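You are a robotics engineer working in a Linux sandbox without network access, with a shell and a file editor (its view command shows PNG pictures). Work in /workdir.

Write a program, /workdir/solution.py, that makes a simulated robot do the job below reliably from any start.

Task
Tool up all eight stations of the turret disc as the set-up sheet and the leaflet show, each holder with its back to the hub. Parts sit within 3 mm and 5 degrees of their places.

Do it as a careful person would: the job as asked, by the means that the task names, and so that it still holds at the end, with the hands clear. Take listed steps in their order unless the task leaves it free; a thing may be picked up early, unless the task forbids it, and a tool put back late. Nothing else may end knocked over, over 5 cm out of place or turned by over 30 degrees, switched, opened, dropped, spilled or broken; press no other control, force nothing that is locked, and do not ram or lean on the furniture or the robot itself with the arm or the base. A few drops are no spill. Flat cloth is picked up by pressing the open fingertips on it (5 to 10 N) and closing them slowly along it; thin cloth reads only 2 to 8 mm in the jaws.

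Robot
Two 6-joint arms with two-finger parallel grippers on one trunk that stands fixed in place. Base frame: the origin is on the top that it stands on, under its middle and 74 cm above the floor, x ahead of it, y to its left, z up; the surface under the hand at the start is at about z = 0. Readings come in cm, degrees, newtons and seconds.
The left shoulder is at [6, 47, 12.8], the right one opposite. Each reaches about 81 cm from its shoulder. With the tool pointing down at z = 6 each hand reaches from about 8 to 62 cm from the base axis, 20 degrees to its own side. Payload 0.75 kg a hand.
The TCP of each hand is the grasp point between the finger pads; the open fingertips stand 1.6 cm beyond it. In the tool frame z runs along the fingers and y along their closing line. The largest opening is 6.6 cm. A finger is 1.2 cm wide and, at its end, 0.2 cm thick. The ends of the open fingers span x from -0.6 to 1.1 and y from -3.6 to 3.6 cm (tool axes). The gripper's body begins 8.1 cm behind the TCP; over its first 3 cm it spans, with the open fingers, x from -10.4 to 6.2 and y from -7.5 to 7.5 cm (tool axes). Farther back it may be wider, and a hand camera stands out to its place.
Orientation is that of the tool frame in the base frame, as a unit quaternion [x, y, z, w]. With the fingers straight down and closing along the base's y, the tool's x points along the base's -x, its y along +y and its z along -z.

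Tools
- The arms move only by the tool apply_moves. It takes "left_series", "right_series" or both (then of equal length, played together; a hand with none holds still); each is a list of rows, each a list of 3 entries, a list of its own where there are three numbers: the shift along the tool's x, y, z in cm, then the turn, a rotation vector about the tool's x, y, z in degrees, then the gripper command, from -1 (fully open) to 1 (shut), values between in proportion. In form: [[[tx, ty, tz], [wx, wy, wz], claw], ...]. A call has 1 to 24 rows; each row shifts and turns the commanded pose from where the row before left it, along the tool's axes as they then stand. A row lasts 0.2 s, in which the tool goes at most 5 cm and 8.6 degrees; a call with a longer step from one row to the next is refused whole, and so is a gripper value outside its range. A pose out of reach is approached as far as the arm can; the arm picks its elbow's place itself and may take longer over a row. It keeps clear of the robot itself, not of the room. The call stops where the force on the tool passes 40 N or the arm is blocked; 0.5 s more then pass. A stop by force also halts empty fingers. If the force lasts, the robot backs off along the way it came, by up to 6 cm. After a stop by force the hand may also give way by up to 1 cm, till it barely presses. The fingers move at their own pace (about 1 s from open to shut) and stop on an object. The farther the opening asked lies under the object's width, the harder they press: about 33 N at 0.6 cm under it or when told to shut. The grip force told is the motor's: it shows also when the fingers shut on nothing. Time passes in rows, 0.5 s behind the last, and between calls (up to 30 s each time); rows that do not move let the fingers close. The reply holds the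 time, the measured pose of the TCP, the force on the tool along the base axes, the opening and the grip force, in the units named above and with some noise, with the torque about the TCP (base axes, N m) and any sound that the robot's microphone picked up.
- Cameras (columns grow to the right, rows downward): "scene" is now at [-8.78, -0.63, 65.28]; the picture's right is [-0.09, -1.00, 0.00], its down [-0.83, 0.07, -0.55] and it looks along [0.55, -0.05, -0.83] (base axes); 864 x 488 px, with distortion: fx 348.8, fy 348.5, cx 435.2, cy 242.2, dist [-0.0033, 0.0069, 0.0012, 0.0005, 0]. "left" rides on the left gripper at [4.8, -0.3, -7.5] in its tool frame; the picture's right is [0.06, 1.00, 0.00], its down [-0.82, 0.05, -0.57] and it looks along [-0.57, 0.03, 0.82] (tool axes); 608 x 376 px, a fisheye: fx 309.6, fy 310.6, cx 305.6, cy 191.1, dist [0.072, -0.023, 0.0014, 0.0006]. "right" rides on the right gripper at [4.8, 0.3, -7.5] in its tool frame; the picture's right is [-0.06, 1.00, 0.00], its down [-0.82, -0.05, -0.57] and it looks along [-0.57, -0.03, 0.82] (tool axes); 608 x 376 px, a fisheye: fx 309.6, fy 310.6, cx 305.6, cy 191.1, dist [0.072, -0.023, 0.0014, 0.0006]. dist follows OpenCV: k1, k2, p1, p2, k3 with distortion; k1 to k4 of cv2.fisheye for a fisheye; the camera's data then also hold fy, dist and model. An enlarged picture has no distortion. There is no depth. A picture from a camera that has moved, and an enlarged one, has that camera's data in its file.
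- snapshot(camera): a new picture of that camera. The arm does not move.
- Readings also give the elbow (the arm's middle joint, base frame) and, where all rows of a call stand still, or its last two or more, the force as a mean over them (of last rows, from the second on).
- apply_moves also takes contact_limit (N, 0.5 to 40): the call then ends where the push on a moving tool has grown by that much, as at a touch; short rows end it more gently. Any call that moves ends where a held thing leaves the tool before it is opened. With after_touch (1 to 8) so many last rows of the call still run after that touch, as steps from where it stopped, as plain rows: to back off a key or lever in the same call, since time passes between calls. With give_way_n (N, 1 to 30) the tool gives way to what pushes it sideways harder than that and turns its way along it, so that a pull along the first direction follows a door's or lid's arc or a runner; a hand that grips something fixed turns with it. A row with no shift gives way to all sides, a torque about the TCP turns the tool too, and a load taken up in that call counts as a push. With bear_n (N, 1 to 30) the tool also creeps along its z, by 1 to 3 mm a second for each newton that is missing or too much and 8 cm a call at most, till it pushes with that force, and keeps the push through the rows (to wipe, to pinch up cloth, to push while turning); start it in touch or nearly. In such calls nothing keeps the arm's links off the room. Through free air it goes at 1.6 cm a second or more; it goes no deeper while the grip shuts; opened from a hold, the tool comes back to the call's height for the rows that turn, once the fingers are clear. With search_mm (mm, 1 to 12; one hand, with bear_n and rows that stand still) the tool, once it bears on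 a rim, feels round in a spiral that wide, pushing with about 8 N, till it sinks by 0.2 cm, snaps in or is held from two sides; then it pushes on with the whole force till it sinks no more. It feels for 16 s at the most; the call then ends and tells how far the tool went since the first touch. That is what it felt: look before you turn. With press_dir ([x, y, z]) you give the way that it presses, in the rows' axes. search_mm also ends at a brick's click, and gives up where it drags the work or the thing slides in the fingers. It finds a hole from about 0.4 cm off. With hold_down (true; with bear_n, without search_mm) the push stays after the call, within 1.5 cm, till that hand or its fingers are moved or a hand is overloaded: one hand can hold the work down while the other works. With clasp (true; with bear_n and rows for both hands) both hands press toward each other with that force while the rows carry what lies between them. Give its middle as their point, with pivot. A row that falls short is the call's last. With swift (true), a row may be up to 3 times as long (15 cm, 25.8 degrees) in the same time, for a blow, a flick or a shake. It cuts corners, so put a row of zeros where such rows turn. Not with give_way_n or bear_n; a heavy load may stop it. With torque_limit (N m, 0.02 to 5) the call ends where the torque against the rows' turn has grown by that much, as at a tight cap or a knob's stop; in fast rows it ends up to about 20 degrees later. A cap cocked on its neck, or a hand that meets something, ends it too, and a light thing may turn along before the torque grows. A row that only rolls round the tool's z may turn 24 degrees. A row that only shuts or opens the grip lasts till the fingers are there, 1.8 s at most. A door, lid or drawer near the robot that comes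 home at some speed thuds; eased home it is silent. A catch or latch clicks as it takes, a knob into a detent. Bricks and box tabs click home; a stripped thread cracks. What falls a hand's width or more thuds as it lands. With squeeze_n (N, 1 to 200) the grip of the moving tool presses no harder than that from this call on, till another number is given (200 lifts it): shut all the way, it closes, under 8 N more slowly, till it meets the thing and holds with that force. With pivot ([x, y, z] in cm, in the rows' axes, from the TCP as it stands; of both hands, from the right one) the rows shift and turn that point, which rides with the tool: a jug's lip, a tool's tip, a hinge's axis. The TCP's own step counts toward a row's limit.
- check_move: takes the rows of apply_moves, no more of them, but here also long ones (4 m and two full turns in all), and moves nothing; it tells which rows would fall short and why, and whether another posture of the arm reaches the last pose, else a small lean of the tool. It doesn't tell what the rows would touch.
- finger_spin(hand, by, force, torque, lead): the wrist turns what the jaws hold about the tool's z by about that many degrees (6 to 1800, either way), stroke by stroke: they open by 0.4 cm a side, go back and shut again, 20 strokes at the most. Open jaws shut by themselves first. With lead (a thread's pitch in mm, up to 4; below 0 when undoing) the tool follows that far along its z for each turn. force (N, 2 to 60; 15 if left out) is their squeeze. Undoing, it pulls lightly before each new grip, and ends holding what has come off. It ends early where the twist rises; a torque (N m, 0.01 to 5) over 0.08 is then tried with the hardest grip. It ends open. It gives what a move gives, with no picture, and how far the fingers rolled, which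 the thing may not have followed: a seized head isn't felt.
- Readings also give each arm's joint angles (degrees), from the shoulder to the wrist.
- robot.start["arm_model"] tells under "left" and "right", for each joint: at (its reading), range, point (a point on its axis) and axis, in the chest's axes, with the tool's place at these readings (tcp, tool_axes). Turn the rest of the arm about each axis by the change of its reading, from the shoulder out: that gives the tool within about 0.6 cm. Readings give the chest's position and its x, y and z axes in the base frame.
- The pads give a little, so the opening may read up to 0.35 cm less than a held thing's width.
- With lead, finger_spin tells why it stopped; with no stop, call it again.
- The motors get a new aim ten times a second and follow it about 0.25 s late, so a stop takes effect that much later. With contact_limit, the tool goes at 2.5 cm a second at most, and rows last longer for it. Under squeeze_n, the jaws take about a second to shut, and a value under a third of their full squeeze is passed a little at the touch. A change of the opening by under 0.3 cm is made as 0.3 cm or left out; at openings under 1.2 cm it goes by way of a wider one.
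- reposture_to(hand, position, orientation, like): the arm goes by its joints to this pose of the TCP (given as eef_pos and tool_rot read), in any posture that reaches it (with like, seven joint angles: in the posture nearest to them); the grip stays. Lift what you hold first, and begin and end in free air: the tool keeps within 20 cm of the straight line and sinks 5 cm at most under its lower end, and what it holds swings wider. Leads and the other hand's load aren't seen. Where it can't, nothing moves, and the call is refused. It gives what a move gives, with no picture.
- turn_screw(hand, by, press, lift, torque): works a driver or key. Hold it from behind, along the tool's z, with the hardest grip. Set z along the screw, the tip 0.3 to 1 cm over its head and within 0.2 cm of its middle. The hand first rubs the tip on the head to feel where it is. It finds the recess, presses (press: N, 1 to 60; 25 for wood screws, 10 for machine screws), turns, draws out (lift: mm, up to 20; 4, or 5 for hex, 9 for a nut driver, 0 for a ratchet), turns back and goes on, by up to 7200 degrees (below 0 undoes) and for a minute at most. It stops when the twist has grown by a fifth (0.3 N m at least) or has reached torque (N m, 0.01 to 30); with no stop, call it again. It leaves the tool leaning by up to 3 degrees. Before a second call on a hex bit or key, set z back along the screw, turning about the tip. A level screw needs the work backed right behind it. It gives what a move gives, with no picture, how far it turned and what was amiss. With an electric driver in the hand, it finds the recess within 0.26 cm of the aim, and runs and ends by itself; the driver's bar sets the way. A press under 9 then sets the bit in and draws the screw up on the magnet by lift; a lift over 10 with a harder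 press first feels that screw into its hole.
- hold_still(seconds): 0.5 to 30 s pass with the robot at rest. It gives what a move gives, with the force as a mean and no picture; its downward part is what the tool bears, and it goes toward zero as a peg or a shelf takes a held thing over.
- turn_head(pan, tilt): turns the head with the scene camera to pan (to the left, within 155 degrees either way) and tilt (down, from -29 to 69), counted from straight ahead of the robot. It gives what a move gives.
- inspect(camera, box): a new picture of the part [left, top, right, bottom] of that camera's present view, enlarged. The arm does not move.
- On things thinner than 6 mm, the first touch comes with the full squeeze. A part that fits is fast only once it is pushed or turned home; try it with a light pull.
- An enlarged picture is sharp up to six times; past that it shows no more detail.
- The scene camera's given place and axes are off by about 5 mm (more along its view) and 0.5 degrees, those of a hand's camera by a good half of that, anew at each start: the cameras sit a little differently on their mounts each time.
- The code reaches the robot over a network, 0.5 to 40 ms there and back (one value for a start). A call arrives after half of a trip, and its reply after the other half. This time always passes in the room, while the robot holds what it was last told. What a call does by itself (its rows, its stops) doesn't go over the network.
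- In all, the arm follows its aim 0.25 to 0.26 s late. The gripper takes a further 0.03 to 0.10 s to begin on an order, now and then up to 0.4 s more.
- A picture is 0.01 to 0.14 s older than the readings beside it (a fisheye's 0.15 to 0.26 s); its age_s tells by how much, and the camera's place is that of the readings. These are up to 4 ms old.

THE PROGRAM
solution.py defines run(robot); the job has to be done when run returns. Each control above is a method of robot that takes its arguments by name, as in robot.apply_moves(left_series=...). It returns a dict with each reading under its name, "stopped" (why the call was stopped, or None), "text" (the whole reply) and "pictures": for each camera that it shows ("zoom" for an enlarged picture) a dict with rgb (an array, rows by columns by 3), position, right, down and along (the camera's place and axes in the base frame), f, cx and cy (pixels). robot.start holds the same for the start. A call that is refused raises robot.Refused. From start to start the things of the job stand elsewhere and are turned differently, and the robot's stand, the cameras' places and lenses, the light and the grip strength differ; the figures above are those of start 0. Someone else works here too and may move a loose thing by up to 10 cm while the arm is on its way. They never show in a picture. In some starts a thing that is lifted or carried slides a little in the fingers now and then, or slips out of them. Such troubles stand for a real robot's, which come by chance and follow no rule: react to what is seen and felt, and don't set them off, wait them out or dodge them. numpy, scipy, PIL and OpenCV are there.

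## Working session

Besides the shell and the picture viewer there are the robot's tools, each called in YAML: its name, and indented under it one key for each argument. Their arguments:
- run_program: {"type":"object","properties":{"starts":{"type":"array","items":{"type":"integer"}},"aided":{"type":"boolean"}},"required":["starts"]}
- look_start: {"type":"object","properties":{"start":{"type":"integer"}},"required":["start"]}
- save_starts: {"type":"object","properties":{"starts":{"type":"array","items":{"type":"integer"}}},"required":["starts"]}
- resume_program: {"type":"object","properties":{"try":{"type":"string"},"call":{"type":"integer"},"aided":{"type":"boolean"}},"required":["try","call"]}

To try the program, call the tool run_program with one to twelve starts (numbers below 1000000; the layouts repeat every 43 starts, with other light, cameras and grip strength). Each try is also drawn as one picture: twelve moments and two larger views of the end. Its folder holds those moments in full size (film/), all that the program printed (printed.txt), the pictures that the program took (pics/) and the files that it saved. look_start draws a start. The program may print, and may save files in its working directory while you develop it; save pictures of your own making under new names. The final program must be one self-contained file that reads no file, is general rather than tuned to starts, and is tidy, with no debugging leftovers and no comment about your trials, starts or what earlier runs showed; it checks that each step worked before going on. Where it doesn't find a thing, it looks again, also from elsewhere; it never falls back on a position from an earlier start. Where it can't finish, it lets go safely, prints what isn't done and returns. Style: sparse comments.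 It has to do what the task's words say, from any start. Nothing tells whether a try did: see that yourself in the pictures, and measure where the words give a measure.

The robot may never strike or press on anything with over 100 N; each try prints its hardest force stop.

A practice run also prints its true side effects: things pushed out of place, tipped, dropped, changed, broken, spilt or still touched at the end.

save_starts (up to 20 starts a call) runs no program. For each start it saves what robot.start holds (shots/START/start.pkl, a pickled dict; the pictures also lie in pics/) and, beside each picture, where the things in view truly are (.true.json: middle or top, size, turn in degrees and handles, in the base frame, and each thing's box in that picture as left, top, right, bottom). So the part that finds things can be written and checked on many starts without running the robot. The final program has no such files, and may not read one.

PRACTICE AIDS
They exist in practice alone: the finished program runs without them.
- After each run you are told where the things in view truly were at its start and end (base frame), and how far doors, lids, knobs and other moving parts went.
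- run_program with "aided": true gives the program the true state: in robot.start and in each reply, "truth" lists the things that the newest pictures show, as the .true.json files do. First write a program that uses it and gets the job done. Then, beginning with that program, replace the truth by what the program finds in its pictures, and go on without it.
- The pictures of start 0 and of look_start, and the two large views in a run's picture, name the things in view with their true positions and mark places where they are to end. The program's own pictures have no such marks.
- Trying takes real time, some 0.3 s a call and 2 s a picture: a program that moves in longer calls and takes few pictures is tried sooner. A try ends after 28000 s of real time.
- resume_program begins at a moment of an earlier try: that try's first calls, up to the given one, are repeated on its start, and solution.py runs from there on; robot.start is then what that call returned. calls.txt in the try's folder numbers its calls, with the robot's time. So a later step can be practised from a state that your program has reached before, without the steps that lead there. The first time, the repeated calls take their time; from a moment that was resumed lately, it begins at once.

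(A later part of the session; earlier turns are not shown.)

```bash
cd /workdir; cat > tmp/tr.py <<'E'
import json,glob
def truth(i):
    out=[]
    for c in ['scene','left','right']:
        try: t=json.load(open(f'/workdir/shots/{i}/pics/000_{c}.true.json'))['things']
        except: continue
        for x in t:
            if not any(x['name']==o['name'] and x['centre']==o['centre'] for o in out): out.append(x)
    return out
E
python3 -c "
import sys; sys.path.insert(0,'tmp')
from tr import *
ab={'black turning holder':'B','silver boring holder':'S','red station stopper':'R','brass sleeve':'V','gold spot drill':'g','long reamer':'r','thick black drill':'k','leaflet':'L','set-up sheet':'T'}
for i in list(range(45))+[86,87]:
    t=truth(i)
    t.sort(key=lambda x:'BSRVgrkLT'.find(ab.get(x['name'],'?')))
    print(i,' '.join('%s(%.0f,%.0f,%.1f|%.0f,%d)'%(ab.get(x['name'],x['name']),*x['centre'],x.get('yaw',0),x.get('tilt',0)) if x['name'] not in ('leaflet','set-up sheet') else '%s(%.0f,%.0f)'%(ab[x['name']],*x['centre'][:2]) for x in t))
"
```

```text
0 B(8,22,1.8|-159,90) B(30,18,3.6|-90,0) B(45,27,1.3|-84,42) S(8,33,3.3|-87,0) S(30,29,3.9|-90,0) S(37,29,3.9|-90,0) R(29,-56,2.4|138,180) R(40,-35,2.4|64,0) V(4,-20,1.9|-5,0) V(14,-27,1.9|56,0) g(26,-39,4.3|-90,0) r(32,-39,6.2|-90,0) k(32,-45,5.7|-90,0) L(61,25) T(58,-28)
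1 B(19,34,1.8|-25,90) B(35,23,3.6|-90,0) B(51,38,1.8|158,90) S(28,34,3.9|-90,0) S(35,34,3.9|-90,0) S(42,34,3.9|-90,0) R(23,-18,2.4|113,0) R(39,-17,2.4|-29,0) V(47,-30,1.9|132,0) V(30,-15,1.9|-41,0) g(30,-34,4.3|-90,0) r(38,-34,6.2|-90,0) k(38,-40,5.7|-90,0) L(66,26) T(61,-24)
2 B(6,11,1.8|-122,90) B(30,28,3.6|-90,0) B(30,54,1.3|142,42) S(4,19,3.3|32,0) S(30,39,3.9|-90,0) S(37,39,3.9|-90,0) R(20,-14,1.5|83,90) R(40,-10,2.4|55,0) V(14,1,1.9|-122,0) V(44,-26,1.9|-174,0) g(26,-29,4.3|-90,0) r(32,-29,6.2|-90,0) k(32,-35,5.7|-90,0) T(58,-17)
3 B(12,14,1.8|152,90) B(35,18,3.6|-90,0) B(38,43,1.3|67,42) S(28,29,3.9|-90,0) S(35,29,3.9|-90,0) S(42,29,3.9|-90,0) R(49,-33,2.4|135,0) R(36,-51,2.4|83,0) V(17,-37,1.9|60,0) V(16,-16,1.9|69,0) g(30,-39,4.3|-90,0) r(38,-39,6.2|-90,0) k(38,-45,5.7|-90,0) T(66,-27)
4 B(15,32,1.3|53,42) B(30,23,3.6|-90,0) B(37,23,3.6|-90,0) S(29,43,3.3|87,0) S(30,34,3.9|-90,0) S(37,34,3.9|-90,0) R(18,-23,2.4|81,0) R(44,-34,2.4|-51,0) V(18,-14,1.9|-14,0) V(33,-18,1.9|-26,0) g(26,-34,4.3|-90,0) r(32,-34,6.2|-90,0) k(32,-40,5.7|-90,0) L(58,23) T(60,-25)
5 B(32,52,1.8|126,90) B(35,23,3.6|-90,0) B(49,31,1.8|-86,90) S(6,26,3.3|58,0) S(35,34,3.9|-90,0) S(42,34,3.9|-90,0) R(17,-17,2.4|-125,0) R(24,-15,2.4|-2,0) V(51,15,1.9|174,0) V(22,-27,1.9|-67,0) g(30,-34,4.3|-90,0) r(38,-34,6.2|-90,0) k(38,-40,5.7|-90,0) L(67,23) T(61,-24)
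6 B(20,30,1.8|39,90) B(35,13,3.6|-90,0) B(53,10,3.8|163,90) S(16,26,3.3|158,0) S(35,24,3.9|-90,0) S(50,22,3.3|170,0) R(25,-46,2.4|-43,0) R(49,-22,2.4|102,0) V(20,-20,1.9|-85,0) V(49,-37,1.9|54,0) g(30,-44,4.3|-90,0) r(38,-44,6.2|-90,0) k(38,-50,5.7|-90,0) L(65,20) T(66,-32)
7 B(16,2,1.8|-139,90) B(35,23,3.6|-90,0) B(45,25,3.7|-157,6) S(10,11,3.3|128,0) S(35,34,3.9|-90,0) S(51,38,3.3|-98,0) R(41,-45,2.4|-153,0) R(51,-31,2.4|135,0) V(13,-32,1.9|61,0) V(42,-28,1.9|-113,0) g(30,-34,4.3|-90,0) r(38,-34,6.2|-90,0) k(38,-40,5.7|-90,0) L(66,24) T(66,-25)
8 B(9,31,1.8|-129,90) B(35,13,3.6|-90,0) B(50,28,1.3|65,42) S(28,24,3.9|-90,0) S(35,24,3.9|-90,0) S(51,12,3.3|-38,0) R(51,-26,2.4|126,0) R(48,-44,2.4|-104,0) V(52,-19,1.9|130,0) V(38,-55,1.9|-180,0) g(30,-44,4.3|-90,0) r(38,-44,6.2|-90,0) k(38,-50,5.7|-90,0) L(66,12) T(67,-36)
9 B(15,21,1.8|-56,90) B(30,28,3.6|-90,0) B(46,35,1.8|61,90) S(8,26,3.3|112,0) S(30,39,3.9|-90,0) S(45,20,3.3|176,0) R(42,-10,2.4|73,0) R(6,-30,2.4|-168,0) V(20,-15,1.9|29,0) V(41,-30,1.9|-96,0) g(26,-29,4.3|-90,0) r(32,-29,6.2|-90,0) k(32,-35,5.7|-90,0) L(62,33) T(58,-22)
10 B(19,29,1.8|-140,90) B(35,23,3.6|-90,0) B(52,29,1.8|104,90) S(18,36,2.2|48,90) S(35,34,3.9|-90,0) S(51,14,3.3|68,0) R(21,-15,2.4|61,0) R(20,-9,2.4|-154,0) V(18,6,1.9|100,0) V(23,-38,1.9|-78,0) g(30,-34,4.3|-90,0) r(38,-34,6.2|-90,0) k(38,-40,5.7|-90,0) L(67,23) T(64,-23)
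11 B(20,21,1.8|170,90) B(35,13,3.6|-90,0) B(42,13,3.6|-90,0) S(15,32,3.3|13,0) S(35,24,3.9|-90,0) S(50,9,3.3|39,0) R(30,5,2.4|-135,0) R(22,-13,2.4|12,0) V(26,-48,1.9|33,0) V(41,-58,1.9|-72,0) g(30,-44,4.3|-90,0) r(38,-44,6.2|-90,0) k(38,-50,5.7|-90,0) T(65,-37)
12 B(20,39,1.8|110,90) B(32,46,1.3|169,42) B(47,46,1.3|108,42) S(12,8,3.3|140,0) S(35,34,3.9|-90,0) S(51,35,3.3|-46,0) R(43,-29,2.4|-139,0) R(16,-26,2.4|178,0) V(46,-24,1.9|-155,0) V(20,6,1.9|46,0) g(30,-34,4.3|-90,0) r(38,-34,6.2|-90,0) k(38,-40,5.7|-90,0) L(66,20) T(64,-28)
13 B(23,33,3.6|-90,0) B(30,33,3.6|-90,0) B(40,35,3.6|-149,3) S(13,26,3.3|22,0) S(30,44,3.9|-90,0) S(45,48,3.3|65,0) R(14,6,2.4|170,0) R(16,-17,2.4|45,0) V(14,-5,1.9|94,0) V(44,-12,1.9|91,0) g(26,-24,4.3|-90,0) r(32,-24,6.2|-90,0) k(32,-30,5.7|-90,0) L(61,40) T(58,-13)
14 B(13,26,1.8|-68,90) B(30,18,3.6|-90,0) B(47,22,1.3|-6,42) S(9,32,3.3|-118,0) S(30,29,3.9|-90,0) S(46,9,3.3|166,0) R(10,-22,1.5|69,90) R(14,-11,2.4|-107,0) V(9,-24,1.9|-77,0) V(40,-21,1.9|-82,0) g(26,-39,4.3|-90,0) r(32,-39,6.2|-90,0) k(32,-45,5.7|-90,0) L(62,18) T(57,-29)
15 masking tape(68,-51,1.3|-90,0) B(24,44,2.9|-88,3) B(35,28,3.6|-90,0) B(42,28,3.6|-90,0) S(16,36,3.3|-7,0) S(35,39,3.9|-90,0) S(51,32,3.3|-142,0) R(34,-41,2.4|27,0) R(25,-36,2.4|143,0) V(31,-9,1.9|-155,0) V(47,-17,1.9|42,0) g(30,-29,4.3|-90,0) r(38,-29,6.2|-90,0) k(38,-35,5.7|-90,0) L(67,30) T(62,-20)
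16 B(22,22,3.4|14,159) B(28,58,1.8|-165,90) B(42,25,1.8|-143,90) S(3,28,3.3|-108,0) S(30,44,3.9|-90,0) S(47,37,3.3|55,0) R(40,-36,2.4|154,0) R(40,-24,2.4|-96,0) V(13,-8,1.9|-176,0) V(41,-12,1.9|9,0) g(26,-24,4.3|-90,0) r(32,-24,6.2|-90,0) k(32,-30,5.7|-90,0) L(62,33) T(59,-12)
17 masking tape(63,-51,1.3|-90,0) B(14,11,1.8|105,90) B(30,28,3.6|-90,0) B(45,34,3.8|-172,90) S(10,22,3.3|-139,0) S(30,39,3.9|-90,0) S(37,39,3.9|-90,0) R(40,-24,2.4|-91,0) R(16,-14,2.4|-5,0) V(43,-12,1.9|-118,0) V(44,-30,1.9|-130,0) g(26,-29,4.3|-90,0) r(32,-29,6.2|-90,0) k(32,-35,5.7|-90,0) L(57,31) T(60,-16)
18 B(33,43,1.8|136,90) B(30,18,3.6|-90,0) B(37,18,3.6|-90,0) S(23,29,3.9|-90,0) S(30,29,3.9|-90,0) S(37,29,3.9|-90,0) R(21,-51,2.4|110,0) R(11,-0,2.4|-33,0) V(41,-51,1.9|98,0) V(8,-25,1.9|-146,0) g(26,-39,4.3|-90,0) r(32,-39,6.2|-90,0) k(32,-45,5.7|-90,0) L(56,23) T(61,-27)
19 B(13,14,1.8|77,90) B(30,33,3.6|-90,0) B(47,42,3.8|-150,90) S(6,33,3.3|1,0) S(30,44,3.9|-90,0) S(44,34,3.3|158,0) R(17,-14,2.4|120,0) R(21,-30,2.4|-131,0) V(8,-0,1.9|148,0) V(43,-23,1.9|67,0) g(26,-24,4.3|-90,0) r(32,-24,6.2|-90,0) k(32,-30,5.7|-90,0) T(62,-14)
20 B(19,36,1.8|-141,90) B(35,33,3.6|-90,0) B(50,53,1.8|120,90) S(28,44,3.9|-90,0) S(35,44,3.9|-90,0) S(50,35,3.3|-11,0) R(27,-4,2.4|19,0) R(22,-13,2.4|170,0) V(21,-7,1.9|53,0) V(16,-24,1.9|117,0) g(30,-24,4.3|-90,0) r(38,-24,6.2|-90,0) k(38,-30,5.7|-90,0) L(65,34) T(61,-14)
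21 B(24,23,1.8|77,90) B(35,33,3.6|-90,0) B(42,33,3.6|-90,0) S(12,31,3.3|-89,0) S(35,44,3.9|-90,0) S(52,32,3.3|-110,0) R(50,-8,2.4|-148,0) R(20,-24,2.4|11,180) V(49,0,1.9|107,0) V(34,-39,1.9|-17,0) g(30,-24,4.3|-90,0) r(38,-24,6.2|-90,0) k(38,-30,5.7|-90,0) L(66,36) T(66,-14)
22 B(6,23,1.8|-42,90) B(35,23,3.6|-90,0) B(53,18,1.8|-31,90) S(18,32,3.3|-58,0) S(35,34,3.9|-90,0) S(52,28,3.3|-144,0) R(42,-30,2.4|0,0) R(23,-24,2.4|-99,0) V(47,-39,1.9|100,0) V(42,-15,1.9|137,0) g(30,-34,4.3|-90,0) r(38,-34,6.2|-90,0) k(38,-40,5.7|-90,0) L(67,26) T(64,-24)
23 B(23,28,3.6|-90,0) B(30,28,3.6|-90,0) B(36,26,3.7|92,3) S(9,26,3.3|-57,0) S(30,39,3.9|-90,0) S(45,26,3.3|-63,0) R(17,8,2.4|-102,0) R(40,-15,2.4|-61,0) V(40,-21,1.9|-27,0) V(18,-12,1.9|-3,0) g(26,-29,4.3|-90,0) r(32,-29,6.2|-90,0) k(32,-35,5.7|-90,0) L(62,28) T(59,-19)
24 masking tape(68,-56,1.3|-90,0) B(20,39,1.8|-34,90) B(35,23,3.6|-90,0) B(47,18,1.3|-133,42) S(28,34,3.9|-90,0) S(35,34,3.9|-90,0) S(51,30,3.3|-178,0) R(20,-28,2.4|-28,0) R(21,0,2.4|-87,0) V(26,-30,1.9|-5,0) V(48,-20,1.9|-166,0) g(30,-34,4.3|-90,0) r(38,-34,6.2|-90,0) k(38,-40,5.7|-90,0) L(66,27) T(64,-24)
25 B(28,33,3.6|-90,0) B(35,33,3.6|-90,0) B(48,28,1.4|-134,43) S(12,23,3.3|-135,0) S(35,44,3.9|-90,0) S(43,53,3.3|179,0) R(36,-35,2.4|-110,0) R(18,-8,2.4|130,0) V(46,-7,1.9|165,0) V(26,-5,1.9|77,0) g(30,-24,4.3|-90,0) r(38,-24,6.2|-90,0) k(38,-30,5.7|-90,0) T(67,-12)
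26 B(13,23,1.8|133,90) B(35,33,3.6|-90,0) B(50,43,1.8|0,90) S(15,32,3.3|180,0) S(35,44,3.9|-90,0) S(42,44,3.9|-90,0) R(25,20,2.4|137,0) R(46,-13,2.4|67,0) V(46,-25,1.9|12,0) V(42,-36,1.9|175,0) g(30,-24,4.3|-90,0) r(38,-24,6.2|-90,0) k(38,-30,5.7|-90,0) L(67,30) T(61,-15)
27 B(8,25,1.8|-63,90) B(30,18,3.6|-90,0) B(37,18,3.6|-90,0) S(33,41,3.3|-85,0) S(30,29,3.9|-90,0) S(44,10,3.3|-148,0) R(13,-7,2.4|-27,0) R(9,-31,2.4|-82,0) V(27,-56,1.9|121,0) V(11,-20,1.9|-106,0) g(26,-39,4.3|-90,0) r(32,-39,6.2|-90,0) k(32,-45,5.7|-90,0) L(59,16) T(61,-28)
28 B(15,18,1.8|-94,90) B(35,18,3.6|-90,0) B(42,18,3.6|-90,0) S(28,29,3.9|-90,0) S(35,29,3.9|-90,0) S(51,23,3.3|-125,0) R(43,-31,2.4|-36,0) R(50,-44,2.4|-112,0) V(43,-56,1.9|54,0) V(18,-17,1.9|-130,0) g(30,-39,4.3|-90,0) r(38,-39,6.2|-90,0) k(38,-45,5.7|-90,0) L(68,15) T(66,-32)
29 B(28,33,3.6|-90,0) B(35,33,3.6|-90,0) B(47,38,2.8|174,6) S(28,44,3.9|-90,0) S(35,44,3.9|-90,0) S(50,28,3.3|157,0) R(45,-8,2.4|-157,0) R(51,-23,2.4|-43,0) V(12,-10,1.9|-47,0) V(38,-35,1.9|89,0) g(30,-24,4.3|-90,0) r(38,-24,6.2|-90,0) k(38,-30,5.7|-90,0) T(66,-15)
30 B(18,32,2.8|8,6) B(30,28,3.6|-90,0) B(47,37,1.8|82,90) S(23,39,3.9|-90,0) S(30,39,3.9|-90,0) S(44,19,3.3|170,0) R(41,-34,2.4|-114,0) R(13,-19,2.4|-113,0) V(45,-28,1.9|33,0) V(42,-19,1.9|-18,0) g(26,-29,4.3|-90,0) r(32,-29,6.2|-90,0) k(32,-35,5.7|-90,0) L(60,36) T(60,-22)
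31 B(5,30,1.8|-101,90) B(30,23,3.6|-90,0) B(33,16,1.3|167,42) S(23,34,3.9|-90,0) S(30,34,3.9|-90,0) S(46,24,3.3|-156,0) R(16,-16,2.4|-33,0) R(17,-35,2.4|-58,0) V(18,-8,1.9|-42,0) V(42,-41,1.9|-74,0) g(26,-34,4.3|-90,0) r(32,-34,6.2|-90,0) k(32,-40,5.7|-90,0) L(61,23) T(58,-23)
32 B(23,28,3.6|-90,0) B(30,28,3.6|-90,0) B(43,26,2.8|-164,6) S(3,29,3.3|132,0) S(30,39,3.9|-90,0) S(45,38,3.3|18,0) R(13,5,2.4|143,0) R(43,-42,2.4|110,0) V(10,-17,1.9|-74,0) V(37,-10,1.9|-64,0) g(26,-29,4.3|-90,0) r(32,-29,6.2|-90,0) k(32,-35,5.7|-90,0) L(60,31) T(59,-18)
33 B(20,32,1.3|-54,42) B(35,18,3.6|-90,0) B(48,29,2.8|-149,6) S(19,23,3.3|33,0) S(35,29,3.9|-90,0) S(49,11,3.3|50,0) R(46,-23,2.4|125,0) R(16,-27,2.4|40,0) V(26,-38,1.9|74,0) V(27,-49,2.0|33,4) g(30,-39,4.3|-90,0) r(38,-39,6.2|-90,0) k(38,-45,5.7|-90,0) L(67,19) T(67,-26)
34 B(13,32,1.8|89,90) B(35,23,3.6|-90,0) B(49,17,1.8|-59,90) S(20,33,3.3|-17,0) S(35,34,3.9|-90,0) S(51,38,3.3|-154,0) R(18,-8,2.4|176,0) R(50,-18,2.4|-157,0) V(26,-33,1.9|66,0) V(22,-24,1.9|3,0) g(30,-34,4.3|-90,0) r(38,-34,6.2|-90,0) k(38,-40,5.7|-90,0) L(67,22) T(65,-24)
35 B(19,28,1.8|-78,90) B(35,23,3.6|-90,0) B(51,31,1.8|-16,90) S(28,34,3.9|-90,0) S(35,34,3.9|-90,0) S(44,15,3.3|162,0) R(11,-17,2.4|-115,0) R(39,-17,2.4|-174,0) V(23,-20,1.9|62,0) V(47,-15,1.9|146,0) g(30,-34,4.3|-90,0) r(38,-34,6.2|-90,0) k(38,-40,5.7|-90,0) L(66,26) T(66,-22)
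36 masking tape(68,-56,1.3|-90,0) B(13,19,1.8|-8,90) B(35,23,3.6|-90,0) B(52,15,1.3|-82,42) S(13,31,3.3|-156,0) S(35,34,3.9|-90,0) S(51,26,3.3|101,0) R(45,-38,2.4|101,0) R(49,-29,2.4|-176,0) V(45,-17,1.9|-95,0) V(22,-27,1.9|-176,0) g(30,-34,4.3|-90,0) r(38,-34,6.2|-90,0) k(38,-40,5.7|-90,0) L(65,23) T(64,-23)
37 B(28,23,3.6|-90,0) B(35,23,3.6|-90,0) B(42,23,3.6|-90,0) S(28,34,3.9|-90,0) S(35,34,3.9|-90,0) S(50,23,3.3|-61,0) R(11,-2,2.4|-161,0) R(47,-14,2.4|-75,0) V(20,-23,1.9|-8,0) V(33,-14,1.9|-22,0) g(30,-34,4.3|-90,0) r(38,-34,6.2|-90,0) k(38,-40,5.7|-90,0) L(67,27) T(65,-27)
38 B(19,30,1.8|-159,90) B(35,23,3.6|-90,0) B(51,24,1.8|-40,90) S(28,34,3.9|-90,0) S(35,34,3.9|-90,0) S(51,33,3.3|-101,0) R(28,-14,2.4|43,0) R(47,-14,2.4|-40,0) V(26,-28,1.9|172,0) V(26,-33,1.9|-22,0) g(30,-34,4.3|-90,0) r(38,-34,6.2|-90,0) k(38,-40,5.7|-90,0) L(67,28) T(66,-21)
39 B(12,29,1.8|106,90) B(30,18,3.6|-90,0) B(46,25,1.3|2,42) S(14,9,3.3|10,0) S(30,29,3.9|-90,0) S(45,16,3.3|-165,0) R(43,-28,2.4|168,0) V(37,-20,1.9|-171,0) V(32,-20,1.9|-28,0) g(26,-39,4.3|-90,0) r(32,-39,6.2|-90,0) k(32,-45,5.7|-90,0) L(61,21) T(58,-27)
40 B(19,35,2.9|8,3) B(30,23,3.6|-90,0) B(45,24,1.8|57,90) S(10,18,3.3|-53,0) S(30,34,3.9|-90,0) S(37,34,3.9|-90,0) R(24,-16,1.5|-179,90) R(27,-49,2.4|-20,0) V(42,-21,1.9|-178,0) V(17,-14,1.9|-173,0) g(26,-34,4.3|-90,0) r(32,-34,6.2|-90,0) k(32,-40,5.7|-90,0) L(61,24) T(59,-26)
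41 B(5,30,1.8|176,90) B(30,28,3.6|-90,0) B(37,28,3.6|-90,0) S(23,39,3.9|-90,0) S(30,39,3.9|-90,0) S(46,36,3.3|140,0) R(35,-46,2.4|175,0) R(41,-17,2.4|160,0) V(15,2,1.9|122,0) V(17,-14,1.9|42,0) g(26,-29,4.3|-90,0) r(32,-29,6.2|-90,0) k(32,-35,5.7|-90,0) L(63,32) T(60,-20)
42 B(20,21,1.8|-33,90) B(38,41,1.3|179,42) B(50,38,1.8|-10,90) S(28,34,3.9|-90,0) S(35,34,3.9|-90,0) S(50,23,3.3|-122,0) R(41,-15,2.4|103,0) R(47,-37,2.4|1,0) V(47,-24,1.9|-170,0) V(26,-25,1.9|73,0) g(30,-34,4.3|-90,0) r(38,-34,6.2|-90,0) k(38,-40,5.7|-90,0) L(66,30) T(65,-25)
43 B(8,22,1.8|-159,90) B(30,18,3.6|-90,0) B(45,27,1.3|-84,42) S(8,33,3.3|-87,0) S(30,29,3.9|-90,0) S(37,29,3.9|-90,0) R(29,-56,2.4|138,180) R(40,-35,2.4|64,0) V(4,-20,1.9|-5,0) V(14,-27,1.9|56,0) g(26,-39,4.3|-90,0) r(32,-39,6.2|-90,0) k(32,-45,5.7|-90,0) L(61,25) T(58,-28)
44 B(19,34,1.8|-25,90) B(35,23,3.6|-90,0) B(51,38,1.8|158,90) S(28,34,3.9|-90,0) S(35,34,3.9|-90,0) S(42,34,3.9|-90,0) R(23,-18,2.4|113,0) R(39,-17,2.4|-29,0) V(47,-30,1.9|132,0) V(30,-15,1.9|-41,0) g(30,-34,4.3|-90,0) r(38,-34,6.2|-90,0) k(38,-40,5.7|-90,0) L(66,26) T(61,-24)
86 masking tape(63,-61,1.3|-90,0) B(8,22,1.8|-159,90) B(30,18,3.6|-90,0) B(45,27,1.3|-84,42) S(8,33,3.3|-87,0) S(30,29,3.9|-90,0) S(37,29,3.9|-90,0) R(29,-56,2.4|138,180) R(40,-35,2.4|64,0) V(4,-20,1.9|-5,0) V(14,-27,1.9|56,0) g(26,-39,4.3|-90,0) r(32,-39,6.2|-90,0) k(32,-45,5.7|-90,0) L(61,25) T(58,-28)
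87 B(19,34,1.8|-25,90) B(35,23,3.6|-90,0) B(51,38,1.8|158,90) S(28,34,3.9|-90,0) S(35,34,3.9|-90,0) S(42,34,3.9|-90,0) R(23,-18,2.4|113,0) R(39,-17,2.4|-29,0) V(47,-30,1.9|132,0) V(30,-15,1.9|-41,0) g(30,-34,4.3|-90,0) r(38,-34,6.2|-90,0) k(38,-40,5.7|-90,0) L(66,26) T(61,-24)
```

```bash
cd /workdir; cat > solution.py <<'E'
import numpy as np
def run(robot):
    for box in [(170,45,400,200),(175,65,290,135),(280,65,395,135),(190,110,300,160),(280,110,395,160),(215,145,390,200),(425,45,640,195),(365,180,510,310),(230,185,360,325),(510,190,690,290),(190,345,320,410),(510,300,580,385)]:
        r=robot.inspect(camera='scene',box=list(box))
        p=r['pictures']['zoom']
        print(box,{k:(v if k!='rgb' else v.shape) for k,v in p.items()}, r['time_s'] if 'time_s' in r else None)
    print(r['text'])
    print([x for x in dir(robot) if not x.startswith('_')])
    print(robot.start.get('truth'))
E
```

```text
(no output)
```

run_program:
  starts: [0]
  aided: true

```text
start 0: the program ran to its end; ended at 0 s after 12 calls; force stops 0; side effects: none; picture: runs/005_start0/film.png
truly, at the start (base frame, cm): black turning holder middle [7.6, 22.1, 1.8], turned -159.0 degrees; black turning holder middle [30.0, 18.0, 3.6], turned -90.0 degrees; black turning holder middle [45.4, 26.8, 1.3], turned -84.0 degrees; silver boring holder middle [8.1, 33.1, 3.3], turned -87.0 degrees; silver boring holder middle [30.0, 29.1, 3.9], turned -90.0 degrees; silver boring holder middle [37.0, 29.1, 3.9], turned -90.0 degrees; red station stopper middle [28.9, -56.4, 2.4], turned 138.0 degrees; red station stopper middle [39.8, -35.0, 2.4], turned 64.0 degrees; brass sleeve middle [4.5, -19.8, 1.9], turned -5.0 degrees; brass sleeve middle [14.0,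 -26.9, 1.9], turned 56.0 degrees; gold spot drill middle [25.5, -39.0, 4.3], turned -90.0 degrees; long reamer middle [32.5, -39.0, 6.2], turned -90.0 degrees; thick black drill middle [32.5, -45.0, 5.7], turned -90.0 degrees; leaflet middle [61.4, 25.2, 13.3], turned -93.0 degrees; set-up sheet middle [57.6, -27.5, 13.3], turned -96.0 degrees
truly, at the end (base frame, cm): black turning holder middle [7.6, 22.1, 1.8], turned -159.0 degrees; black turning holder middle [30.0, 18.0, 3.6], turned -90.0 degrees; black turning holder middle [45.4, 26.8, 1.3], turned -84.0 degrees; silver boring holder middle [8.1, 33.1, 3.3], turned -87.0 degrees; silver boring holder middle [30.0, 29.1, 3.9], turned -90.0 degrees; silver boring holder middle [37.0, 29.1, 3.9], turned -90.0 degrees; red station stopper middle [28.9, -56.4, 2.4], turned 138.0 degrees; red station stopper middle [39.8, -35.0, 2.4], turned 64.0 degrees; brass sleeve middle [4.5, -19.8, 1.9], turned -5.0 degrees; brass sleeve middle [14.0, -26.9, 1.9], turned 56.0 degrees; gold spot drill middle [25.5, -39.0, 4.3], turned -90.0 degrees; long reamer middle [32.5, -39.0, 6.2], turned -90.0 degrees; thick black drill middle [32.5, -45.0, 5.7], turned -90.0 degrees; leaflet middle [61.4, 25.2, 13.3], turned -93.0 degrees; set-up sheet middle [57.6, -27.5, 13.3], turned -96.0 degrees
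84, -0.834 ]), 'f': 2318.7, 'cx': 1630.0, 'cy': -655.3, 'age_s': 0.045, 'rgb': (486, 864, 3)} None
(510, 300, 580, 385) {'position': array([-8.78, -0.63, 65.28]), 'right': array([-0.0878, -0.9961,  0.    ]), 'down': array([-0.8308,  0.0732, -0.5517]), 'along': array([ 0.5496, -0.0484, -0.834 ]), 'f': 1994.7, 'cx': -195.5, 'cy': -330.1, 'age_s': 0.051, 'rgb': (486, 864, 3)} None
5.72 times; it has an f, cx and cy of its own
['Refused', 'start']
[{'name': 'black turning holder', 'centre': [7.6, 22.1, 1.8], 'size': [7.6, 3.6, 6.0], 'yaw': -159.0, 'tilt': 90, 'foot_top_z': [0.0, 3.6]}, {'name': 'black turning holder', 'centre': [30.0, 18.0, 3.6], 'size': [7.6, 3.6, 6.0], 'yaw': -90.0, 'tilt': 0, 'foot_top_z': [0.6, 6.6]}, {'name': 'black turning holder', 'centre': [45.4, 26.8, 1.3], 'size': [7.6, 3.6, 6.0], 'yaw': -84.0, 'tilt': 42, 'foot_top_z': [-3.4, 6.1]}, {'name': 'silver boring holder', 'centre': [8.1, 33.1, 3.3], 'size': [4.4, 3.6, 6.6], 'yaw': -87.0, 'tilt': 0, 'foot_top_z': [0.0, 6.6]}, {'name': 'silver boring holder', 'centre': [30.0, 29.1, 3.9], 'size': [4.4, 3.6, 6.6], 'yaw': -90.0, 'tilt': 0, 'foot_top_z': [0.6, 7.2]}, {'name': 'silver boring holder', 'centre': [37.0, 29.1, 3.9], 'size': [4.4, 3.6, 6.6], 'yaw': -90.0, 'tilt': 0, 'foot_top_z': [0.6, 7.2]}, {'name': 'red station stopper', 'centre': [28.9, -56.4, 2.4], 'size': [3.0, 3.0, 4.8], 'yaw': 138.0, 'tilt': 180, 'foot_top_z': [0.0, 4.8]}, {'name': 'red station stopper', 'centre': [39.8, -35.0, 2.4], 'size': [3.0, 3.0, 4.8], 'yaw': 64.0, 'tilt': 0, 'foot_top_z': [0.0, 4.8]}, {'name': 'brass sleeve', 'centre': [4.5, -19.8, 1.9], 'size': [2.7, 2.7, 3.8], 'yaw': -5.0, 'tilt': 0, 'foot_top_z': [0.0, 3.8]}, {'name': 'brass sleeve', 'centre': [14.0, -26.9, 1.9], 'size': [2.7, 2.7, 3.8], 'yaw': 56.0, 'tilt': 0, 'foot_top_z':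 [0.0, 3.8]}, {'name': 'gold spot drill', 'centre': [25.5, -39.0, 4.3], 'size': [1.2, 1.2, 7.8], 'yaw': -90.0, 'tilt': 0, 'foot_top_z': [0.4, 8.2]}, {'name': 'long reamer', 'centre': [32.5, -39.0, 6.2], 'size': [1.2, 1.2, 11.5], 'yaw': -90.0, 'tilt': 0, 'foot_top_z': [0.4, 11.9]}, {'name': 'thick black drill', 'centre': [32.5, -45.0, 5.7], 'size': [2.0, 2.0, 10.5], 'yaw': -90.0, 'tilt': 0, 'foot_top_z': [0.4, 10.9]}, {'name': 'leaflet', 'centre': [61.4, 25.2, 13.3], 'size': [42.0, 19.3, 26.5], 'yaw': -93.0, 'tilt': 0, 'foot_top_z': [0.0, 26.5]}, {'name': 'set-up sheet', 'centre': [57.6, -27.5, 13.3], 'size': [42.0, 19.3, 26.5], 'yaw': -96.0, 'tilt': 0, 'foot_top_z': [0.0, 26.5]}]
```

```bash
cd /workdir; ls -R runs/005_start0; cat runs/005_start0/calls.txt; head -c 1500 runs/005_start0/printed.txt
```

```text
runs/005_start0:
calls.txt
film
film.png
pics
printed.txt
solution.py

runs/005_start0/film:
00_0s.png
01_0s.png
02_0s.png
03_0s.png
04_0s.png
05_0s.png
06_0s.png
07_0s.png
08_0s.png
09_0s.png
10_0s.png
11_0s.png

runs/005_start0/pics:
000_left.json
000_left.png
000_right.json
000_right.png
000_scene.json
000_scene.png
001_zoom.json
001_zoom.png
002_zoom.json
002_zoom.png
003_zoom.json
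003_zoom.png
004_zoom.json
004_zoom.png
005_zoom.json
005_zoom.png
006_zoom.json
006_zoom.png
007_zoom.json
007_zoom.png
008_zoom.json
008_zoom.png
009_zoom.json
009_zoom.png
010_zoom.json
010_zoom.png
011_zoom.json
011_zoom.png
012_zoom.json
012_zoom.png
1 0.1 s inspect
2 0.1 s inspect
3 0.1 s inspect
4 0.2 s inspect
5 0.2 s inspect
6 0.2 s inspect
7 0.3 s inspect
8 0.3 s inspect
9 0.3 s inspect
10 0.4 s inspect
11 0.4 s inspect
12 0.5 s inspect
(170, 45, 400, 200) {'position': array([-8.78, -0.63, 65.28]), 'right': array([-0.0878, -0.9961,  0.    ]), 'down': array([-0.8308,  0.0732, -0.5517]), 'along': array([ 0.5496, -0.0484, -0.834 ]), 'f': 1089.6, 'cx': 901.5, 'cy': 618.3, 'age_s': 0.053, 'rgb': (486, 864, 3)} None
(175, 65, 290, 135) {'position': array([-8.78, -0.63, 65.28]), 'right': array([-0.0878, -0.9961,  0.    ]), 'down': array([-0.8308,  0.0732, -0.5517]), 'along': array([ 0.5496, -0.0484, -0.834 ]), 'f': 2412.5, 'cx': 1836.0, 'cy': 1230.1, 'age_s': 0.026, 'rgb': (486, 864, 3)} None
(280, 65, 395, 135) {'position': array([-8.78, -0.63, 65.28]), 'right': array([-0.0878, -0.9961,  0.    ]), 'down': array([-0.8308,  0.0732, -0.5517]), 'along': array([ 0.5496, -0.0484, -0.834 ]), 'f': 2409.7, 'cx': 1108.4, 'cy': 1228.8, 'age_s': 0.023, 'rgb': (486, 864, 3)} None
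(190, 110, 300, 160) {'position': array([-8.78, -0.63, 65.28]), 'right': array([-0.0878, -0.9961,  0.    ]), 'down': array([-0.8308,  0.0732, -0.5517]), 'along': array([ 0.5496, -0.0484, -0.834 ]), 'f': 2736.2, 'cx': 1926.0, 'cy': 1087.1, 'age_s': 0.029, 'rgb': (486, 864, 3)} None
(280, 110, 395, 160) {'position': array([-8.78, -0.63, 65.28]), 'right': array([-0.0878, -0.9961,  0.    ]), 'down': array([-0.8308,  0.0732, -0.5517]), 'along': array([ 0.5496, -0.0484, -0.834 ]), 'f': 2613.3, 'cx': 1165.3, 'cy': 1048.6, 'age_s': 0.026, 'rgb': (486, 864, 3)} None
(215, 145, 390, 200) {'position': array([-8.78, -0.63, 65.28]), 'right': array([-0.0878, -0.996
```

View /workdir/runs/005_start0/pics/001_zoom.png

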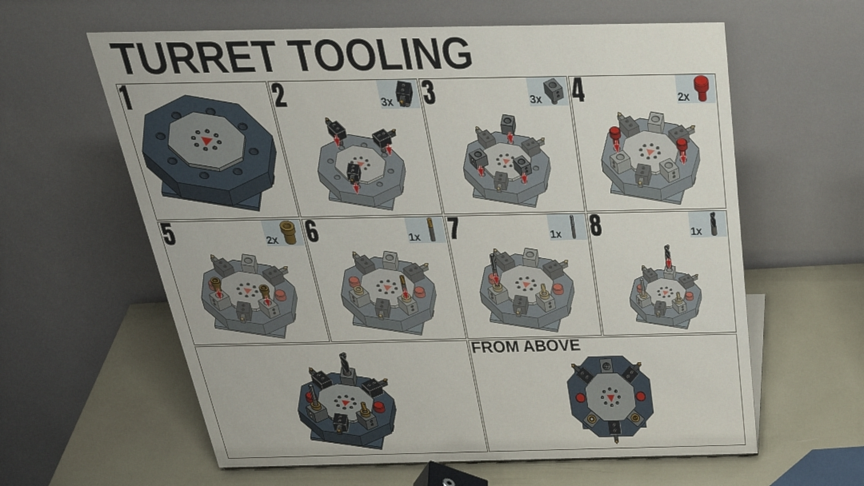

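```bash
cd /workdir; cat > tmp/mont.py <<'E'
import cv2, numpy as np, sys
def mont(files, out, cols=2, scale=1.0, label=True):
    ims=[cv2.imread(f) if isinstance(f,str) else f for f in files]
    ims=[cv2.resize(i,None,fx=scale,fy=scale,interpolation=cv2.INTER_AREA if scale<1 else cv2.INTER_CUBIC) for i in ims]
    h=max(i.shape[0] for i in ims); w=max(i.shape[1] for i in ims)
    rows=(len(ims)+cols-1)//cols
    m=np.zeros((rows*h,cols*w,3),np.uint8)
    for k,i in enumerate(ims):
        m[(k//cols)*h:(k//cols)*h+i.shape[0],(k%cols)*w:(k%cols)*w+i.shape[1]]=i
        if label and isinstance(files[k],str): cv2.putText(m,files[k].split('/')[-1][:-4],((k%cols)*w+3,(k//cols)*h+14),0,0.45,(0,255,255),1)
    cv2.imwrite(out,m)
if __name__=='__main__':
    mont(sys.argv[4:],sys.argv[1],int(sys.argv[2]),float(sys.argv[3]))
E
P=runs/005_start0/pics; python3 tmp/mont.py tmp/a.png 2 1 $P/00[2-6]_zoom.png $P/007_zoom.png;  python3 tmp/mont.py tmp/b.png 2 1 $P/00[89]_zoom.png $P/01[0-2]_zoom.png
```

```text
(no output)
```

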